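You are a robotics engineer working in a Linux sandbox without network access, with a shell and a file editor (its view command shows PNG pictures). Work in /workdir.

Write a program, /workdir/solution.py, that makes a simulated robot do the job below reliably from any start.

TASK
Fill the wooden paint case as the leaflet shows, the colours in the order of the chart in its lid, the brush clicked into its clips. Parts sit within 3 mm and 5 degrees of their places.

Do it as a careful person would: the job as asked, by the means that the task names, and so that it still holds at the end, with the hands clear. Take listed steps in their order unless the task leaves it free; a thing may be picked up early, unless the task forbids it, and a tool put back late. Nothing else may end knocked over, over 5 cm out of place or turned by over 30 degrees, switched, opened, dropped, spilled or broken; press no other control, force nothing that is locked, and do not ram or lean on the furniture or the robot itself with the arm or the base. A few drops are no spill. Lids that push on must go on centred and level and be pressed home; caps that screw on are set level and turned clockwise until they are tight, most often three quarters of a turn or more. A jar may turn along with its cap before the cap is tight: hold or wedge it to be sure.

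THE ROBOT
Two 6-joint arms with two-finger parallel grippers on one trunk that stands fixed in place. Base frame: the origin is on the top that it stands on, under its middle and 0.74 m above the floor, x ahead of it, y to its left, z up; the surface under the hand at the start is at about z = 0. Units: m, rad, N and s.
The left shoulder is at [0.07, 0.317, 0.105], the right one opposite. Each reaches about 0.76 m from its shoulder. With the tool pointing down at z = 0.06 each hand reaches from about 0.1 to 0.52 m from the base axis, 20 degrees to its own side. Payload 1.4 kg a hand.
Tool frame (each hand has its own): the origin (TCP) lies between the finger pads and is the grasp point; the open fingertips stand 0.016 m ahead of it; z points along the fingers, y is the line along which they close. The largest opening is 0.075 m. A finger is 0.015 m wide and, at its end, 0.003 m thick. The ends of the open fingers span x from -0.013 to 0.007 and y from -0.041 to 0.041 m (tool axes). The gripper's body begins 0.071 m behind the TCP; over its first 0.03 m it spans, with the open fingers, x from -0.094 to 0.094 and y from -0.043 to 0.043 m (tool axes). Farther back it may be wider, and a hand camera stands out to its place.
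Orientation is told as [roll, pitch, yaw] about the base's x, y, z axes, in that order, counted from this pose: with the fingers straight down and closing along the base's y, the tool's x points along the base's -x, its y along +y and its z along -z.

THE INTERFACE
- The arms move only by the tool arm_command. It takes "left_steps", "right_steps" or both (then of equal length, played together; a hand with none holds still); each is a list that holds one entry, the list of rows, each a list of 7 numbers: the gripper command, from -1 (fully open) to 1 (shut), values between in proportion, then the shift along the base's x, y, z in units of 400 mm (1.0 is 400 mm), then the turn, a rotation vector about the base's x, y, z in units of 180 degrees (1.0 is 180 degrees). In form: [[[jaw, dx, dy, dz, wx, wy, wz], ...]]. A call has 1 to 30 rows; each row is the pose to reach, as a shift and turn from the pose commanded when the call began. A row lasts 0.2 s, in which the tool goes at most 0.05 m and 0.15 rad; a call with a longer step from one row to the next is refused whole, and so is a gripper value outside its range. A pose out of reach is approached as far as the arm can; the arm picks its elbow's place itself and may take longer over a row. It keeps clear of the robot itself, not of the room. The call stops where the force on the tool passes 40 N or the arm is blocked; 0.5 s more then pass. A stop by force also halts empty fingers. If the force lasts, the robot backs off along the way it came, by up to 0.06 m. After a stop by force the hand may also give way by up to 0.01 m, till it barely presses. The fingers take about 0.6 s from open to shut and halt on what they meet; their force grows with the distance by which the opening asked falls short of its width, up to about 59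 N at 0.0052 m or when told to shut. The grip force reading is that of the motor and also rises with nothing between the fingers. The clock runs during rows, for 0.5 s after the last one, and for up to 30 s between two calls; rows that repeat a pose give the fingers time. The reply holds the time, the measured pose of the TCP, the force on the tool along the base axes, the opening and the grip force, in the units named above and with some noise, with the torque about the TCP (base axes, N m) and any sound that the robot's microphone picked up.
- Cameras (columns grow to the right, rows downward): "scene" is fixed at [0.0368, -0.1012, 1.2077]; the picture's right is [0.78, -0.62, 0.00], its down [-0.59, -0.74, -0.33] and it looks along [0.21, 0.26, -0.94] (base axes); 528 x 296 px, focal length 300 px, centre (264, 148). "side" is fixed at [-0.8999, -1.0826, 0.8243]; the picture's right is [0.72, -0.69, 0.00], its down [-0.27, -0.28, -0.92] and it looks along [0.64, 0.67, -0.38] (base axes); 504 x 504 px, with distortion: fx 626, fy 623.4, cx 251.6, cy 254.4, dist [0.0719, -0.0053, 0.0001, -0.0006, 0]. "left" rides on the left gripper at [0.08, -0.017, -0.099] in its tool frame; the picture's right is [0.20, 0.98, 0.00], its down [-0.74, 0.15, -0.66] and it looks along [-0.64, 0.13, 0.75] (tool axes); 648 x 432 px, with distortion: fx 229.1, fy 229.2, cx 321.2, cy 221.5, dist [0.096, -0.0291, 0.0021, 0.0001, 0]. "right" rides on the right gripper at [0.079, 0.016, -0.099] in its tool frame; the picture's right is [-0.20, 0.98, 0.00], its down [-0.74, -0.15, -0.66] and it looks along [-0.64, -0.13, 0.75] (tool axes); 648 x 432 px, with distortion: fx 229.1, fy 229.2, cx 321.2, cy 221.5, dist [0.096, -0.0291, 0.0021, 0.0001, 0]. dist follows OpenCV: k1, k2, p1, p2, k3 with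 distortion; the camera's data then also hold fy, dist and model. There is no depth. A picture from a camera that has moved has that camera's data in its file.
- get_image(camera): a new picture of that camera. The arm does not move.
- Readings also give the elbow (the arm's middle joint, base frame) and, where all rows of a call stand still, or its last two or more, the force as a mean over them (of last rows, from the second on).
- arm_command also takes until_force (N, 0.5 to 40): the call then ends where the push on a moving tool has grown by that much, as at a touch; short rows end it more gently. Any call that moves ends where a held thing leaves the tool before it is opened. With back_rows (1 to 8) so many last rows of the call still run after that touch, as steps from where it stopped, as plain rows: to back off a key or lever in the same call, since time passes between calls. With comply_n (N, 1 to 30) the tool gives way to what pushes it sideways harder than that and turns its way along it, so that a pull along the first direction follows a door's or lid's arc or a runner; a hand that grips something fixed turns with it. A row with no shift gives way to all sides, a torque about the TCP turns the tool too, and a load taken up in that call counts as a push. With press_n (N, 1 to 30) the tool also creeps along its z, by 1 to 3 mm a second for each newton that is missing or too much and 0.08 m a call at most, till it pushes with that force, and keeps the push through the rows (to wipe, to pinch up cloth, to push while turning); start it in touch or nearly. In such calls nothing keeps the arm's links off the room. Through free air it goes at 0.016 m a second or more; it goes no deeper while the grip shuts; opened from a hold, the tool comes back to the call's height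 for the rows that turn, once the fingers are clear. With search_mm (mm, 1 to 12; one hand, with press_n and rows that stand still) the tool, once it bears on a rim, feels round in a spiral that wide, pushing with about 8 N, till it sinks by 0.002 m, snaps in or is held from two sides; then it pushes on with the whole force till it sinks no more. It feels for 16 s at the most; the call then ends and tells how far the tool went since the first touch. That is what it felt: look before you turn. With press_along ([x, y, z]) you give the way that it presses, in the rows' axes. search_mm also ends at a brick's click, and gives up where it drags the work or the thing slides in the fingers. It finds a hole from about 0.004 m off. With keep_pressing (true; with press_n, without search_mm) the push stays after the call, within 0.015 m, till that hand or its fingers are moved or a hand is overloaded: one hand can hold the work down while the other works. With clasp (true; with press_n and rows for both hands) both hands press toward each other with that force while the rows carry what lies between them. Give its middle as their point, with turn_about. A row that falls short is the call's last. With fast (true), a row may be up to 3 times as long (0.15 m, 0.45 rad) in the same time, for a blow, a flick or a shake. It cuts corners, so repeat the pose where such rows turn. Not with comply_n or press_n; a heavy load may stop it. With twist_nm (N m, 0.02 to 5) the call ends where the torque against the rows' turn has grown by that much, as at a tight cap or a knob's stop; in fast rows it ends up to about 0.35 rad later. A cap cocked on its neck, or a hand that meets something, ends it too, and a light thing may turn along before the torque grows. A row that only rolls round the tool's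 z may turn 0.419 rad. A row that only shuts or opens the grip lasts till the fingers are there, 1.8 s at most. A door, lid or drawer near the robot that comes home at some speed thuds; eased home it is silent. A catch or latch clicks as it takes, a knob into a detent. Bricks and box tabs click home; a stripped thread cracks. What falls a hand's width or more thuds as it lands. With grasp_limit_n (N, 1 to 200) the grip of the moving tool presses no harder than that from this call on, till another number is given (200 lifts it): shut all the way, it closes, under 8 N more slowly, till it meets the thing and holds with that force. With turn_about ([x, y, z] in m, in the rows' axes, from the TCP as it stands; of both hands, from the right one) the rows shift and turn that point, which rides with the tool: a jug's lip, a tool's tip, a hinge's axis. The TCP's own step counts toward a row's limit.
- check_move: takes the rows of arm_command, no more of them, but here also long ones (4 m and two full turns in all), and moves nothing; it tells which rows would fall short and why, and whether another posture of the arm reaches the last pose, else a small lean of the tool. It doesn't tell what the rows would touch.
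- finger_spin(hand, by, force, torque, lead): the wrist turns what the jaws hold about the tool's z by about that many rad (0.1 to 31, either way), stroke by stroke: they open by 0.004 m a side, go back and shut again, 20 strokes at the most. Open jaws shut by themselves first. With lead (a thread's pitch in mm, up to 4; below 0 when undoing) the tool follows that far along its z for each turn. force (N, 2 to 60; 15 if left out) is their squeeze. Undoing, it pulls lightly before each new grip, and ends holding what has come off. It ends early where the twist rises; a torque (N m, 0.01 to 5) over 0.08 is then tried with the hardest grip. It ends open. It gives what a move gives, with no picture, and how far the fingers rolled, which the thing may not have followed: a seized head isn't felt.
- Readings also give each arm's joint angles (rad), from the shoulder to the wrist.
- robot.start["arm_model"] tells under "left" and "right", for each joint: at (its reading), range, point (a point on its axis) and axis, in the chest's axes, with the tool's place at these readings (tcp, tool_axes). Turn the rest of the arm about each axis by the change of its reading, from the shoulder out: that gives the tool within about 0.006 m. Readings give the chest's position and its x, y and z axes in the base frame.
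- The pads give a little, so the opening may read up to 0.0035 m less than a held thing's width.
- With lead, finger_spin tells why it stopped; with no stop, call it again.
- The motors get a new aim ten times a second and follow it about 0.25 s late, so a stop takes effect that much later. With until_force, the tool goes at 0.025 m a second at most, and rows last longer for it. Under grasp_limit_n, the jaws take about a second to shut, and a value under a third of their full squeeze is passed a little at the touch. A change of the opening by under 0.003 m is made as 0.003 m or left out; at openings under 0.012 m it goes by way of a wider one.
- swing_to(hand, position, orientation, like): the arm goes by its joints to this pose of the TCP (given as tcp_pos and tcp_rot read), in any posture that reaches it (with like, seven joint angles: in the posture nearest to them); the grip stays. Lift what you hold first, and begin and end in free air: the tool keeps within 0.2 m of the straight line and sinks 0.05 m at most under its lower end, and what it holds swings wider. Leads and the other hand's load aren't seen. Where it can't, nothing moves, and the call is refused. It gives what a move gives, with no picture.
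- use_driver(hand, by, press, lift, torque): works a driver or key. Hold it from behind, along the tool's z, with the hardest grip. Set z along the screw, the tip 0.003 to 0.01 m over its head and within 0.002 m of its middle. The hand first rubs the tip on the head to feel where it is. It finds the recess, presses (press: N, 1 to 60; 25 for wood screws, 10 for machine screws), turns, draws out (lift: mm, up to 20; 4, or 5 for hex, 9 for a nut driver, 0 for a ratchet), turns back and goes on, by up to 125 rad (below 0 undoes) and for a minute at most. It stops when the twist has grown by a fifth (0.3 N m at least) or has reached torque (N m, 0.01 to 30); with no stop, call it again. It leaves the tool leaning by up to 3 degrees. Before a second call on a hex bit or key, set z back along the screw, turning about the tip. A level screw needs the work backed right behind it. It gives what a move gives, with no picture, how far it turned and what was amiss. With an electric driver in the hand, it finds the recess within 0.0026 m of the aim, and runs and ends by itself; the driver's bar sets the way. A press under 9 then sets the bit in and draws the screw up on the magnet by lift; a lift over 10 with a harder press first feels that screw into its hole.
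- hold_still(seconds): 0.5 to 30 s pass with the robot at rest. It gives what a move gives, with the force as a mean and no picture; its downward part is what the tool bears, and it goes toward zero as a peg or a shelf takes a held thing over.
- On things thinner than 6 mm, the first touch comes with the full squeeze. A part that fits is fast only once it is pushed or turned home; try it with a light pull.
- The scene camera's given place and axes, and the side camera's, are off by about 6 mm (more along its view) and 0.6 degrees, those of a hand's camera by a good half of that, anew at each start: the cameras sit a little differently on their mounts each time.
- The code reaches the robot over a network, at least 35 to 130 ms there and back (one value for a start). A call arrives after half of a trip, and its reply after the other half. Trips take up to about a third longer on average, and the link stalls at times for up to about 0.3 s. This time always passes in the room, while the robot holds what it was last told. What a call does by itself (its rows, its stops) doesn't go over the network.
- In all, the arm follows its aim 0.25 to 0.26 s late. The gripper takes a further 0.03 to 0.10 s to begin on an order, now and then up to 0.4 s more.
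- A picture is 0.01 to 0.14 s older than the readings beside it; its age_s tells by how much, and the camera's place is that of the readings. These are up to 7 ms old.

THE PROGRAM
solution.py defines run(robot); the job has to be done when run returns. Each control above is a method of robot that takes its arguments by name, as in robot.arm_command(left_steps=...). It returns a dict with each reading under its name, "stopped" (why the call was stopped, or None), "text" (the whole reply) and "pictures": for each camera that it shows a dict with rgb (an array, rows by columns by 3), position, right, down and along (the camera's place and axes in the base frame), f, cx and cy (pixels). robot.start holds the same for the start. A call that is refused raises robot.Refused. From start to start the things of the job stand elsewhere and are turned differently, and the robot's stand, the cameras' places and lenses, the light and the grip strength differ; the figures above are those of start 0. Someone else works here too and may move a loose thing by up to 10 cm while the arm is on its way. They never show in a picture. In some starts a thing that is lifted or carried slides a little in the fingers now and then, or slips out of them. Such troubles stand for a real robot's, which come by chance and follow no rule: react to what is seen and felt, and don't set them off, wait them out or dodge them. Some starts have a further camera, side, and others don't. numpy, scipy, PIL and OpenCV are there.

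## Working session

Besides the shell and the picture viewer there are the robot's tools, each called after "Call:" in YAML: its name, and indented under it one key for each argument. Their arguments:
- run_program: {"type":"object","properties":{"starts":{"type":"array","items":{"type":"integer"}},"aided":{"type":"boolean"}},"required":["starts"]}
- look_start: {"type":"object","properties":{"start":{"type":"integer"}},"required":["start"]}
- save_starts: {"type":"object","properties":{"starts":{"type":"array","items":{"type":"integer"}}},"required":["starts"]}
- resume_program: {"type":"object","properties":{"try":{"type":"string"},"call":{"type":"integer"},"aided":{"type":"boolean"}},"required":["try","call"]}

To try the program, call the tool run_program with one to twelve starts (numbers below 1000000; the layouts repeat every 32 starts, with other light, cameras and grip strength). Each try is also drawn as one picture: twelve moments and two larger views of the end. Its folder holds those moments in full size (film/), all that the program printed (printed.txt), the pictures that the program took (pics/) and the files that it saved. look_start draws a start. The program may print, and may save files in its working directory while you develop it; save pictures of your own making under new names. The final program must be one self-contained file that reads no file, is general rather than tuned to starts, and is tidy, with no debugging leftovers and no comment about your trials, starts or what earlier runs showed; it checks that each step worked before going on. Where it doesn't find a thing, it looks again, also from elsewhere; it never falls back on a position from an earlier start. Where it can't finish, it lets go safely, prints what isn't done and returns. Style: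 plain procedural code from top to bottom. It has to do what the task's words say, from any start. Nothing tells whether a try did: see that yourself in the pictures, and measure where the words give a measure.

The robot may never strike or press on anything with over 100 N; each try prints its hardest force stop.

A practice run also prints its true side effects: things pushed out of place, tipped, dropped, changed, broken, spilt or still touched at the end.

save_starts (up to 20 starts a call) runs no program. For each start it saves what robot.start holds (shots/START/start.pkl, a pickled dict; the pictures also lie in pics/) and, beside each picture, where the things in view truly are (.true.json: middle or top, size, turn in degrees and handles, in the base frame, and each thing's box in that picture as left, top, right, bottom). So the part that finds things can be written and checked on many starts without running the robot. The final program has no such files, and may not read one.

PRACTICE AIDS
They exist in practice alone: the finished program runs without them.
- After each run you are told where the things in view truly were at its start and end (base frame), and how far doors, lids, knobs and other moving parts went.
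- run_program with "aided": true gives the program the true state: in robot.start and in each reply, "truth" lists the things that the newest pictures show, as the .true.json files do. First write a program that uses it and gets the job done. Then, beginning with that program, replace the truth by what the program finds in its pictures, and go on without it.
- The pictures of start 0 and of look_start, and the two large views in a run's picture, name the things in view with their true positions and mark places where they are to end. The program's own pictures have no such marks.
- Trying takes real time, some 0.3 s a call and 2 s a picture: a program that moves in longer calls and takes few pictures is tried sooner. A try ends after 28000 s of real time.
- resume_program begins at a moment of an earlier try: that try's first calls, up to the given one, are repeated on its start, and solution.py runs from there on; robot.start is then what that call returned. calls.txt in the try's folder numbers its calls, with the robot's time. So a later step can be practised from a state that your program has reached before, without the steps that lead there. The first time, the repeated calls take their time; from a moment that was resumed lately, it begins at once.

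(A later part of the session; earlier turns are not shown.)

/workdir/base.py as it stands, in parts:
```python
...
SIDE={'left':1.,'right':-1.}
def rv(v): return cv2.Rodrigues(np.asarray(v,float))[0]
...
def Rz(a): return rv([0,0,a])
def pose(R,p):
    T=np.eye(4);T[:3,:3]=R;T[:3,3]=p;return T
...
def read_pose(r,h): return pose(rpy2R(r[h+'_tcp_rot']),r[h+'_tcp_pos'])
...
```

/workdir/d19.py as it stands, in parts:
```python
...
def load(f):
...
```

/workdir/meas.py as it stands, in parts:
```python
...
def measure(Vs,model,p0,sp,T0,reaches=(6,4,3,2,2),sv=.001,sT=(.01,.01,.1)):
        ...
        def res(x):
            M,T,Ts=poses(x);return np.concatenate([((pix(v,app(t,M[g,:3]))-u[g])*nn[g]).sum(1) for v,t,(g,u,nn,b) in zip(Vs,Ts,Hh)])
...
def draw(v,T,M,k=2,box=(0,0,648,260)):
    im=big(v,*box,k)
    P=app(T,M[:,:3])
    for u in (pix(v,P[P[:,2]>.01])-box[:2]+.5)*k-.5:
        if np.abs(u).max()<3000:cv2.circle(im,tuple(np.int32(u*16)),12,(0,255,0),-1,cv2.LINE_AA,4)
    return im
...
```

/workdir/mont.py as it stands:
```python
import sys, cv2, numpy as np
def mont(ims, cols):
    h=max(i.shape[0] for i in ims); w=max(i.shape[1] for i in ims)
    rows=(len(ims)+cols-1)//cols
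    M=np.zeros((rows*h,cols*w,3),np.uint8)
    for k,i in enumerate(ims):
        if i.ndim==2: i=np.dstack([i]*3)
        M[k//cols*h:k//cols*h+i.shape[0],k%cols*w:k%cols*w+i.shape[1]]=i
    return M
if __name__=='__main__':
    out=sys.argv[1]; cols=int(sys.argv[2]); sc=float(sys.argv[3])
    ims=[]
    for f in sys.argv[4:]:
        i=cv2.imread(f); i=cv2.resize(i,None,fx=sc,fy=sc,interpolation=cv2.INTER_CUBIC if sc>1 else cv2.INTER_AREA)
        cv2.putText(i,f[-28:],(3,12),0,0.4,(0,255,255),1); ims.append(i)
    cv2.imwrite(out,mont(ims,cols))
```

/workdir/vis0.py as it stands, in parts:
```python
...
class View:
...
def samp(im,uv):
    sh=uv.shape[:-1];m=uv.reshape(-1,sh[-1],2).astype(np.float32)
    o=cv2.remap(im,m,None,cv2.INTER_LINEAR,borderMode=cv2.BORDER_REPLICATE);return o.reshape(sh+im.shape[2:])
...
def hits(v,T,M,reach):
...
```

View /workdir/v/a.png

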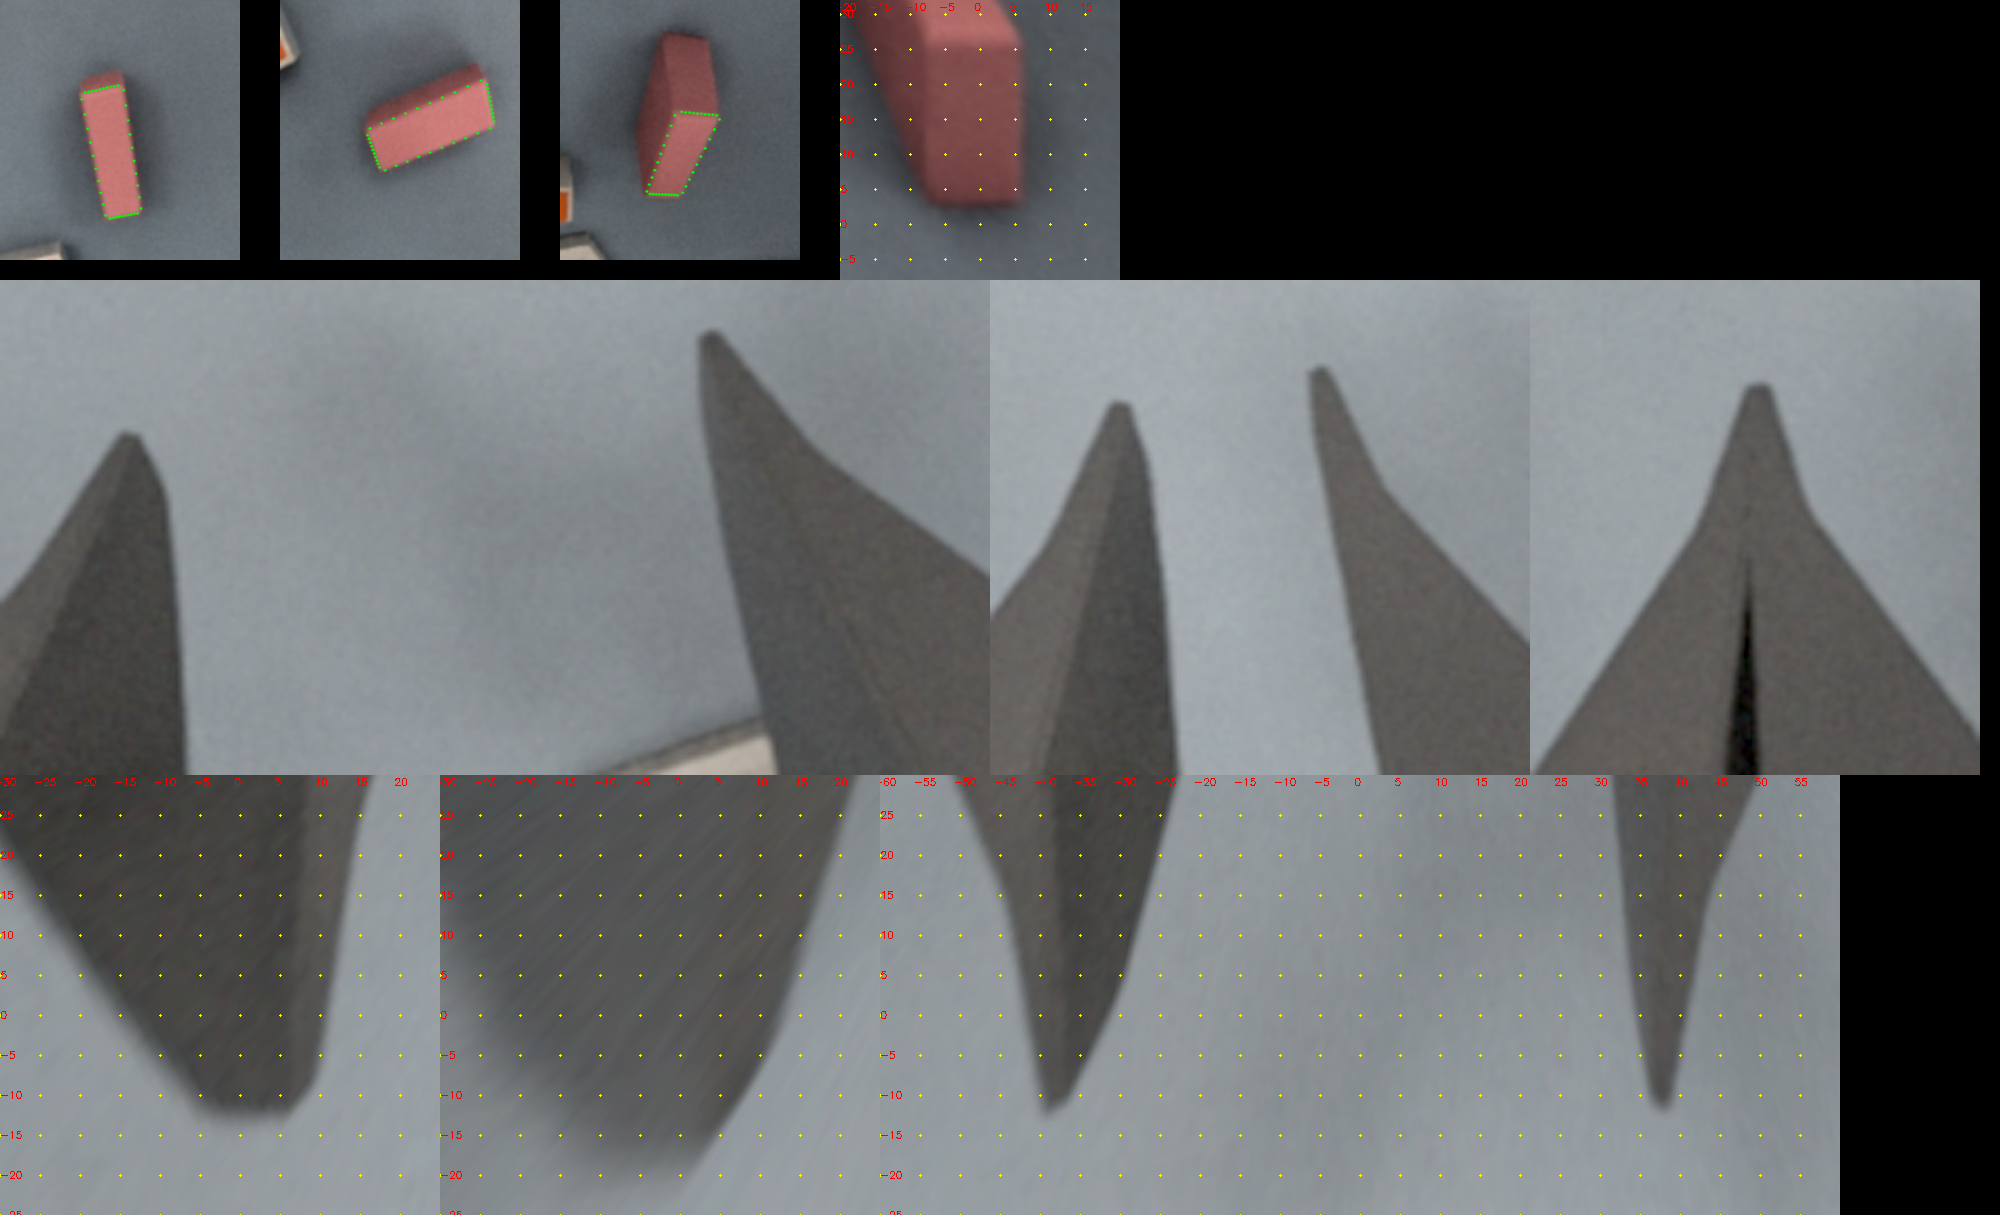

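```bash
cd /workdir; rm v/a.png
cat > m4.py <<'E'
from meas import *
Vs=[]
for s in range(32):
    d=pickle.load(open(f'shots/{s}/start.pkl','rb'))
    for h in SIDE:
        v=View(d['pictures'][h]);v.E=inv(read_pose(d,h))@v.T;v.h_=h;v.width=d[h+'_grip_width'];Vs.append(v)
for h in SIDE:
    E=np.array([v.E for v in Vs if v.h_==h]);print(h,E.mean(0).round(5).tolist(),E.std(0).max())
print(set((tuple(v.f),tuple(v.c),tuple(v.dist)) for v in Vs).__len__(), [(v.f,v.c,v.dist) for v in Vs[:6:2]])
def fing(p,w=.075):
    A,K,U=p[0:3],p[3:6],p[6:9];out=[]
    for s in(-1,1):
        f=lambda P:np.array([P[0],s*(w/2+P[1]),P[2]])
        out+=[seg(f(A),f(K),[0,s,0],-1,step=12,trim=.003),seg(f(K),f(U),[0,s,0],-1,step=14,trim=.003),seg(f([p[9],0,p[10]]),f([p[11],0,p[12]]),[0,-s,0],-1,step=14),
              seg(f([p[13],.0004,p[14]]),f([p[13],.0012,p[14]]),[0,0,1],-1,step=3,trim=0)]
    return np.vstack(out)
p=np.array([6,2,15, 9,6.5,-10, 13,17,-38, -8,10,-28,-14, 5,16])/1e3
X=np.zeros((len(Vs),6));sg=np.array([.003]*3+[.004]*3)
Tof=lambda v,x:inv(pose(v.E[:3,:3]@rv(x[3:]*sg[3:]),v.E[:3,3]+x[:3]*sg[:3]))
for k,v in enumerate(Vs):
    M=fing(p);best=None
    g=np.stack(np.meshgrid(*[np.arange(-2.5,2.6,.5)]*3),-1).reshape(-1,3);T=Tof(v,np.zeros(6))
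    f=lambda e:samp(np.minimum(v.rgb.max(2),110),pix(v,app(T,M[None,:,:3]+e*M[None,:,6:9]-g[:,None]*.003)))
    sc=(f(.0012)-f(-.0012)).clip(-30,30).sum(1)-20*(g**2).sum(1);X[k,:3]=g[sc.argmax()]
p0=p.copy()
for r in(5,4,3,3,2,2,2):
    M=fing(p);A=np.eye(15)/.004**2;b=A@(p-p0);keep=[];es=[]
    for k,v in enumerate(Vs):
        g,u,n,_=hits(v,Tof(v,X[k]),M,r);res=lambda p,x:((pix(v,app(Tof(v,x),fing(p)[g,:3]))-u[g])*n[g]).sum(1)
        e=res(p,X[k]);Jx=np.array([(res(p,X[k]+1e-4*d)-e)/1e-4 for d in np.eye(6)]).T;Jp=np.array([(res(p+1e-6*d,X[k])-e)/1e-6 for d in np.eye(15)]).T
        w=1/(1+(e/(r*.25))**2)**2/.4**2;Hx=np.linalg.inv(Jx.T@(Jx*w[:,None])+np.eye(6));C=Jp.T@(Jx*w[:,None]);bx=Jx.T@(w*e)+X[k]
        A=A+Jp.T@(Jp*w[:,None])-C@Hx@C.T;b=b+Jp.T@(w*e)-C@Hx@bx;keep.append((Hx,C,bx));es.append(np.median(np.abs(e)))
    dp=-np.linalg.solve(A,b);p+=dp
    for k,(Hx,C,bx) in enumerate(keep):X[k]-=Hx@(bx+C.T@dp)
print((p*1e3).round(2).tolist(),np.round(np.sort(es)[[0,32,-5,-1]],2),(X*sg*1e3).std(0),(X*sg*1e3).mean(0),'s19',X[38:40]*sg*1e3)
ims=[draw(Vs[k],Tof(Vs[k],X[k]),fing(p),2,(150,150,480,310)) for k in(0,1,38)]
V=load('runs/006_start19/log.pkl')+load('runs/005_start19/log.pkl')
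def leaf(p):
    hw,L,a=p[0],p[1],p[2]*10;d=np.array([np.sin(a),0,np.cos(a)]);o=np.array([0,0,p[3]]);y=np.array([0,hw,0])
    return np.vstack([seg(o-y,o+y,-d,0,step=40),seg(o-y+L*d,o+y+L*d,d,0,step=40),seg(o+y,o+y+L*d,[0,1,0],0,step=30),seg(o-y,o-y+L*d,[0,-1,0],0,step=30)])
W=[v for v in V if v.hand=='left' and v.tag in('brush','case','dip')]+[v for v in V if v.hand=='left' and v.tag=='cal'][::2]
B=[v for v in V if v.tag=='brush'];a,b=onz(B[0],[[208,151],[570,226]],0.002);print(a,b)
M,T=measure(W,leaf,[np.linalg.norm(b-a)/2,.3,.052,.002],[.003,.03,.01,.002],pose(Rz(np.arctan2((b-a)[1],(b-a)[0])-np.pi/2),[*(a+b)[:2]/2,0]),reaches=(10,8,6,4,3,2),sv=.0003)
k=np.argsort([-((np.abs(pix(v,app(v.To,M[40:80,:3]))-[324,140])<[320,140]).all(1)).sum() for v in W])[:3]
cv2.imwrite('v/a.png',mont(ims+[draw(W[i],W[i].To,M,1,(0,0,648,320)) for i in k],3))
E
python3 m4.py
```

```text
left [[0.20307, -0.73844, -0.64302, 0.07878], [0.97916, 0.15315, 0.13334, -0.0164], [2e-05, -0.6567, 0.75415, -0.09922], [0.0, 0.0, 0.0, 1.0]] 0.0011102506025803898
right [[-0.20296, -0.73846, -0.64303, 0.07912], [0.97919, -0.15317, -0.13315, 0.0165], [-0.00016, -0.65667, 0.75418, -0.09875], [0.0, 0.0, 0.0, 1.0]] 0.00115505081129821
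1 [(array([229.1, 229.2]), array([321.2, 221.5]), array([ 0.096 , -0.0291,  0.0021,  0.0001,  0.    ])), (array([229.1, 229.2]), array([321.2, 221.5]), array([ 0.096 , -0.0291,  0.0021,  0.0001,  0.    ])), (array([229.1, 229.2]), array([321.2, 221.5]), array([ 0.096 , -0.0291,  0.0021,  0.0001,  0.    ]))]
[7.15, 2.41, 15.1, 7.41, 7.07, -12.25, 7.83, 17.36, -37.97, -9.5, 10.57, -27.5, -13.84, 7.23, 14.22] [0.05 0.08 0.1  0.19] [3.3103 2.2411 3.8844 2.6178 1.8844 3.3998] [0.0386 0.2259 0.0278 0.1941 0.5103 0.7255] s19 [[ 7.3405 -4.242  -3.924   0.4336  0.6625 -1.8352]
 [ 0.836   3.6557 -1.7937 -0.7914  0.1091  0.0039]]
[0.5363 0.2726 0.002 ] [0.5599 0.6975 0.002 ]
med 0.11237103788102024 1373 p [210.41 295.03  52.48   5.67] T [0.5455 0.4831 0.    ] -3.5387775513493507
```

View /workdir/v/a.png

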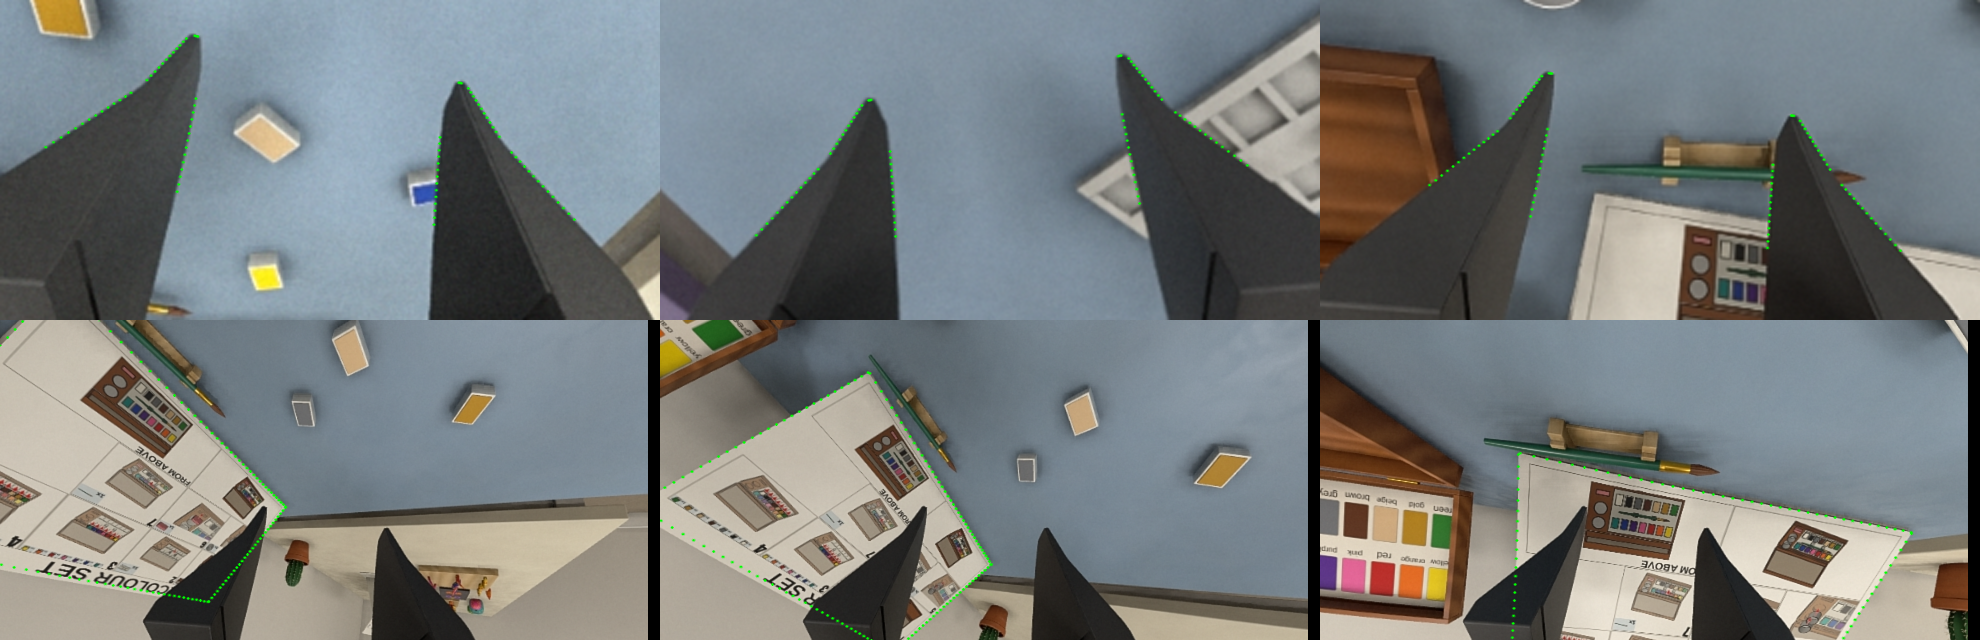

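```bash
cd /workdir; ls; cat base.py; cat mv.py
```

```text
base.py
cal1.py
cal2.py
d19.py
e1.py
e2.py
e3.py
kin.py
m2.py
m3.py
m4.py
meas.py
mont.py
mv.py
pics
runs
shots
solution.py
start0
v
vis0.py
import numpy as np, cv2, pickle, time
from scipy.spatial.transform import Rotation as Rot
np.set_printoptions(precision=4,suppress=True,linewidth=160)
R0=np.diag([-1.,1,-1])
SIDE={'left':1.,'right':-1.}
def rv(v): return cv2.Rodrigues(np.asarray(v,float))[0]
def lg(R): return Rot.from_matrix(R).as_rotvec()
def Rx(a): return rv([a,0,0])
def Ry(a): return rv([0,a,0])
def Rz(a): return rv([0,0,a])
def pose(R,p):
    T=np.eye(4);T[:3,:3]=R;T[:3,3]=p;return T
def rpy2R(r): return Rot.from_euler('xyz',r).as_matrix()@R0
def R2rpy(R): return Rot.from_matrix(R@R0.T).as_euler('xyz')
def read_pose(r,h): return pose(rpy2R(r[h+'_tcp_rot']),r[h+'_tcp_pos'])
# q: yaw, shoulder, elbow, wrist pitch, wrist side, roll  (in the right arm's signs)
def read_q(r,h):
    q=np.array(r[h+'_joint angles'])[[0,1,3,4,5,6]];q[4]-=np.pi/2
    if h=='left': q*=[-1,1,1,1,-1,-1]
    return q
LO=np.array([-2.58,-1.535,0.035,-1.535,-1.535,-2.059]);HI=np.array([2.58,2.059,3.054,1.535,1.535,2.059])
def fk(h,q):
    R=Rz(q[0]);p=np.array([.06,.3*SIDE[h],.105])+R@[.02,0,0]
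    R=R@Ry(q[1]);p=p+R@[0,0,.264]
    R=R@Ry(q[2]-np.pi/2);p=p+R@[.245,0,.06]
    R=R@Ry(q[3]-np.pi/2);p=p+R@[0,0,-.074]
    R=R@Rx(-q[4])@Rz(-q[5]);p=p+R@[-.044,0,-.1663]
    return pose(R@R0,p)
def ik(h,T):
    R=T[:3,:3]@R0;w=T[:3,3]-R@[-.044,0,-.1663]-[.06,.3*SIDE[h],.105]
    q0=np.arctan2(w[1],w[0]);M=Rz(-q0)@R
    a,b,c=Rot.from_matrix(M).as_euler('YXZ')
    v=Rz(-q0)@w-Ry(a)@[0,0,-.074]-[.02,0,0]
    L2=np.hypot(.245,.06);d=np.hypot(v[0],v[2]);cs=(d*d-.264**2-L2**2)/(2*.264*L2)
    if abs(cs)>1: return None
    e=np.arccos(cs);q1=np.arctan2(v[0],v[2])-np.arctan2(L2*np.sin(e),.264+L2*np.cos(e))
    q2=e+np.arctan2(.06,.245)
    q=np.array([q0,q1,q2,a+np.pi-q1-q2,-b,-c])
    return q
def ok(q,m=0.02): return q is not None and (q>LO+m).all() and (q<HI-m).all()
class S: pass
def init(robot):
    S.robot=robot;S.last=robot.start;S.cmd={h:read_pose(robot.start,h) for h in SIDE};S.jaw={h:-1. for h in SIDE};S.log=[]
def swing(h,T):
    r=S.robot.swing_to(hand=h,position=list(map(float,T[:3,3])),orientation=list(map(float,R2rpy(T[:3,:3]))));S.cmd[h]=T.copy();S.last=r;return r
def between(A,B,t):
    return pose(rv(t*lg(B[:3,:3]@A[:3,:3].T))@A[:3,:3],A[:3,3]+t*(B[:3,3]-A[:3,3]))
def rows_for(h,Ts,jaw):
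    A=S.cmd[h]
    return [[float(jaw)]+list(map(float,(T[:3,3]-A[:3,3])/.4))+list(map(float,lg(T[:3,:3]@A[:3,:3].T)/np.pi)) for T in Ts]
def line(h,T,step=.035,jaw=None,hold=0,**kw):
    A=S.cmd[h]
    if jaw is not None:S.jaw[h]=jaw
    n=int(max(np.linalg.norm(T[:3,3]-A[:3,3])/step,np.linalg.norm(lg(T[:3,:3]@A[:3,:3].T))/(step*3)))+1
    Ts=[between(A,T,(i+1)/n) for i in range(n)]+[T]*hold
    for i in range(0,len(Ts),30):
        r=S.robot.arm_command(**{h+'_steps':[rows_for(h,Ts[i:i+30],S.jaw[h])]},**kw);S.cmd[h]=Ts[i:i+30][-1].copy();S.last=r
        if r['stopped']: print('STOP',r['text']);break
    return r
def shot(c,tag=''):
    r=S.robot.get_image(camera=c);S.log.append((tag,c,r,{h:S.cmd[h].copy() for h in SIDE}));return r
def dump(): pickle.dump(S.log,open('log.pkl','wb'))
def err(h,r=None):
    T=read_pose(r or S.last,h);A=S.cmd[h];return (T[:3,3]-A[:3,3])*1e3,np.degrees(lg(T[:3,:3]@A[:3,:3].T))
```

```bash
cd /workdir; cat vis0.py; cat e2.py; cat d19.py
```

```text
from base import *
class View:
    def __init__(s,p):
        s.rgb=p['rgb'].astype(np.float32);s.h,s.w=s.rgb.shape[:2]
        s.f=np.array([p['f'],p.get('fy',p['f'])]);s.c=np.array([p['cx'],p['cy']]);s.dist=np.array(p.get('dist',np.zeros(5)),float)
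        R=np.array([p['right'],p['down'],p['along']],float).T;u,_,vt=np.linalg.svd(R);s.T=pose(u@vt,p['position'])
def pix(v,P):
    z=np.maximum(P[...,2],1e-4);x=P[...,0]/z;y=P[...,1]/z;r=np.minimum(x*x+y*y,3.);k1,k2,p1,p2,_=v.dist;g=1+r*(k1+k2*r)
    return np.stack([x*g+2*p1*x*y+p2*(r+2*x*x),y*g+p1*(r+2*y*y)+2*p2*x*y],-1)*v.f+v.c
def app(T,P): return np.asarray(P)@T[:3,:3].T+T[:3,3]
def inv(T): return pose(T[:3,:3].T,-T[:3,:3].T@T[:3,3])
def proj(v,P,T=None): return pix(v,app(inv(v.T if T is None else T),P))
def rays(v,uv):
    K=np.array([[v.f[0],0,v.c[0]],[0,v.f[1],v.c[1]],[0,0,1]])
    x=cv2.undistortPoints(np.asarray(uv,float).reshape(-1,1,2),K,v.dist)[:,0]
    return np.c_[x,np.ones(len(x))]
def onz(v,uv,z):
    d=rays(v,uv)@v.T[:3,:3].T;return v.T[:3,3]+d*((z-v.T[2,3])/d[:,2:])
def samp(im,uv):
    sh=uv.shape[:-1];m=uv.reshape(-1,sh[-1],2).astype(np.float32)
    o=cv2.remap(im,m,None,cv2.INTER_LINEAR,borderMode=cv2.BORDER_REPLICATE);return o.reshape(sh+im.shape[2:])
def grad_mag(v):
    g=cv2.GaussianBlur(np.sqrt(v.rgb+10)*16,(0,0),.8)
    gx=cv2.Sobel(g,cv2.CV_32F,1,0)/8;gy=cv2.Sobel(g,cv2.CV_32F,0,1)/8
    return np.sqrt((gx*gx+gy*gy).sum(2))
def quads(v):
    G=grad_mag(v);out=[]
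    for thr in(3,5,8,13):
        n,lab,st,ce=cv2.connectedComponentsWithStats((G<thr).astype(np.uint8),connectivity=4)
        for i in range(1,n):
            x,y,w,h,a=st[i]
            if a<25 or a>9000 or x<3 or y<3 or x+w>v.w-3 or y+h>v.h-3:continue
            if any(np.hypot(*(ce[i]-o[0]))<4 for o in out):continue
            m=cv2.dilate(np.pad((lab[y:y+h,x:x+w]==i).astype(np.uint8),3),np.ones((3,3),np.uint8))
            c=max(cv2.findContours(m,cv2.RETR_EXTERNAL,cv2.CHAIN_APPROX_NONE)[0],key=len)[:,0]+[x-3,y-3]
            if (rays(v,c)@v.T[2,:3]).max()>-.35:continue
            P=np.float32(onz(v,c,.016)[:,:2]*1e3);r=cv2.minAreaRect(P);s=sorted(r[1])
            if not(13<s[0]<28 and 24<s[1]<42 and s[1]>1.2*s[0] and cv2.contourArea(P)>.8*s[0]*s[1]):continue
            B=cv2.boxPoints(r)/1e3;q=proj(v,np.c_[B,[.016]*4])
            out.append((ce[i],q,np.median(v.rgb[y:y+h,x:x+w][lab[y:y+h,x:x+w]==i],0)))
    return out
def refine_quad(v,q,col):
    c=q.mean(0)
    for it in range(3):
        Ls=[]
        for i in range(4):
            a,b=q[i],q[(i+1)%4];n=(b-a)[::-1]*[1,-1];n/=np.linalg.norm(n)
            if n@(a-c)<0:n=-n
            p=a+np.linspace(.15,.85,10)[:,None]*(b-a);s=np.arange(-3,3.01,.25)
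            I=samp(v.rgb,p[:,None]+s[None,:,None]*n).sum(2)
            g=I[:,4:]-I[:,:-4];k=g.argmax(1);w=np.maximum(g-.6*g.max(1,keepdims=True),0)*(np.abs(np.arange(g.shape[1])-k[:,None])<5)+1e-9
            e=p+((w*s[2:-2]).sum(1)/w.sum(1))[:,None]*n
            x=rays(v,e);Ls.append(np.linalg.svd(x)[2][-1])
        X=np.array([np.cross(Ls[i-1],Ls[i]) for i in range(4)]);X/=X[:,2:];q=pix(v,X)
    return X
def topview(v,x0,x1,y0,y1,z,res,T=np.eye(4)):
    x,y=np.meshgrid(np.arange(x1,x0,-res),np.arange(y1,y0,-res),indexing='ij')
    return samp(v.rgb,proj(v,app(T,np.stack([x,y,x*0+z],-1))))
def seg(a,b,out,sign=1,step=.003,trim=.0015):
    a,b=np.array(a,float),np.array(b,float);L=np.linalg.norm(b-a);d=(b-a)/L;n=max(2,int(L/step)) if step<1 else step
    P=a+np.linspace(trim,L-trim,n)[:,None]*d
    return np.c_[P,np.tile(np.r_[d,out,sign],(n,1))]
def rect(cx,cy,hx,hy,z,sign=1,**k):
    return np.vstack([seg([cx-hx,cy+s*hy,z],[cx+hx,cy+s*hy,z],[0,s,0],sign,**k) for s in(-1,1)]+[seg([cx+s*hx,cy-hy,z],[cx+s*hx,cy+hy,z],[s,0,0],sign,**k) for s in(-1,1)])
def ring(cx,cy,r,z,sign=1,n=32):
    a=np.arange(n)*2*np.pi/n;c,s=np.cos(a),np.sin(a);return np.c_[cx+r*c,cy+r*s,z+0*a,-s,c,0*a,c,s,0*a,sign+0*a]
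def hits(v,T,M,reach):
    P=app(T,M[:,:3]);u=pix(v,P);t=pix(v,P+M[:,3:6]@T[:3,:3].T*1e-3)-u;n=t[:,::-1]*[1,-1];n/=np.linalg.norm(n,axis=1,keepdims=True)+1e-12
    n*=np.sign(((pix(v,P+M[:,6:9]@T[:3,:3].T*1e-3)-u)*n).sum(1,keepdims=True)+1e-12)
    s=np.arange(-reach-1.5,reach+1.51,.5);tt=n[:,::-1]*[1,-1]
    I=sum(samp(v.rgb,u[:,None]+s[None,:,None]*n[:,None]+k*tt[:,None]) for k in(-1,0,1))/3
    d=I[:,:-4]-I[:,4:];g=np.where(M[:,9:]==0,np.linalg.norm(d,axis=2)/1.7,d.mean(2)*M[:,9:]);s=s[2:-2]
    pk=(g[:,1:-1]>=g[:,:-2])&(g[:,1:-1]>g[:,2:]);k=(pk*np.minimum(g[:,1:-1],40)*np.exp(-.7*(s[1:-1]/reach)**2)).argmax(1)+1;i=np.arange(len(k))
    a,b,c=g[i,k-1],g[i,k],g[i,k+1];off=s[k]+.25*(a-c)/np.minimum(a-2*b+c,-1e-6)
    good=pk[i,k-1]&(b>5)&(u>3).all(1)&(u<[v.w-4,v.h-4]).all(1)&(P[:,2]>.02)
    return good,u+off[:,None]*n,n,b
def aim(h,c,dist,yaw,pit,roll=0,ang=.3):
    R=Rz(yaw)@Ry(-pit)@Rz(roll)@R0
    look=R@np.array([-np.sin(ang),0,np.cos(ang)])
    return pose(R,np.array(c)-look*dist-R@[.08,-.017*SIDE[h],-.099])
def goq(h,q,**kw):
    q0=ik(h,S.cmd[h]);n=int(np.abs(q-q0).max()/.07)+1
    Ts=[fk(h,q0+(q-q0)*(i+1)/n) for i in range(n)]
    for i in range(0,len(Ts),30):
        r=S.robot.arm_command(**{h+'_steps':[rows_for(h,Ts[i:i+30],S.jaw[h])]},**kw);S.cmd[h]=Ts[i:i+30][-1].copy();S.last=r
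        if r['stopped']: print('STOP',r['text']);break
def shot(c,tag=''):
    r=S.robot.get_image(camera=c);S.log.append((tag,c,r,{h:S.cmd[h].copy() for h in SIDE},{k:v for k,v in S.last.items() if k not in('pictures','text')}));return r
def run(robot):
    init(robot);rng=np.random.default_rng(1)
    home=np.array([0,-.1,1.3,1.4,0,0])
    for h in SIDE: swing(h,fk(h,home))
    shot('scene')
    for h in SIDE:
        n=0
        while n<36:
            q=np.array([rng.uniform(-.9,.9),rng.uniform(-.5,.7),rng.uniform(.8,1.9),rng.uniform(.8,1.5),rng.uniform(-.4,.4),rng.uniform(-1.9,1.9)])
            T=fk(h,q)
            if not(.13<T[2,3]<.24 and .12<T[0,3]<.36 and T[2,2]<-.8 and T[1,3]*SIDE[h]>.05):continue
            q0=ik(h,S.cmd[h])
            if min(fk(h,q0+(q-q0)*t)[2,3] for t in np.linspace(0,1,9))<.12:continue
            n+=1;goq(h,q);S.last=robot.hold_still(seconds=.5);shot(h,'cal')
        goq(h,home)
    # the gripper from outside
    for roll,jaw in[(0,-1),(np.pi/2,-1),(-np.pi/2,-1),(0,1),(np.pi/2,1)]:
        T=pose(Rz(roll-.6)@R0,[.27,.13,.12]);goq('left',ik('left',T));line('left',T,jaw=jaw,hold=4)
        T=aim('right',[.29,.13,.17],.32,1.3,1.3);q=ik('right',T);print(q,ok(q));goq('right',q);shot('right','grip');shot('left','grip')
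    dump()
from vis0 import *
from mont import mont
D=pickle.load(open('runs/005_start19/par.pkl','rb'))
def grav(h,q):
    def U(q):
        R=Rz(q[0])@Ry(q[1]);p1=R@[0,0,.264];R=R@Ry(q[2]-np.pi/2);p2=p1+R@[.245,0,.06];T=fk(h,q)
        return 9.81*(1.3*p1[2]/2+.9*(p1[2]+p2[2])/2+.4*p2[2]+.9*app(T,[-.044,0,-.11])[2])
    return -np.array([(U(q+1e-5*e)-U(q))/1e-5 for e in np.eye(6)])
def load(f):
    out=[]
    for tag,h,r,cmd,last in pickle.load(open(f,'rb')):
        if h=='scene':continue
        v=View(r['pictures'][h]);i=list(SIDE).index(h);v.tag=tag;v.hand=h;v.tool={}
        for k in SIDE:
            j=list(SIDE).index(k);Tr=read_pose(last,k);q=ik(k,Tr);G=grav(k,q);b=D['b'][j];R=rv([b[3],b[4],0]);o=np.array([.06,.3*SIDE[k],0])
            v.tool[k]=pose(R,o-R@o+b[:3])@fk(k,q+D['o'][j]+D['g'][j]*G+D['s'][j]*np.tanh(G/.05))
        E=inv(read_pose(last,h))@v.T;v.E0=E;v.E=pose(E[:3,:3]@rv(D['c'][i][3:]),E[:3,3]+D['c'][i][:3]);v.T=v.tool[h]@v.E;v.width=last[h+'_grip_width'];out.append(v)
    return out
def u8(a):return np.ascontiguousarray(a[...,::-1].clip(0,255).astype(np.uint8))
def big(v,x0,y0,x1,y1,k=3):return u8(cv2.resize(v.rgb[y0:y1,x0:x1],None,fx=k,fy=k,interpolation=cv2.INTER_CUBIC))
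```

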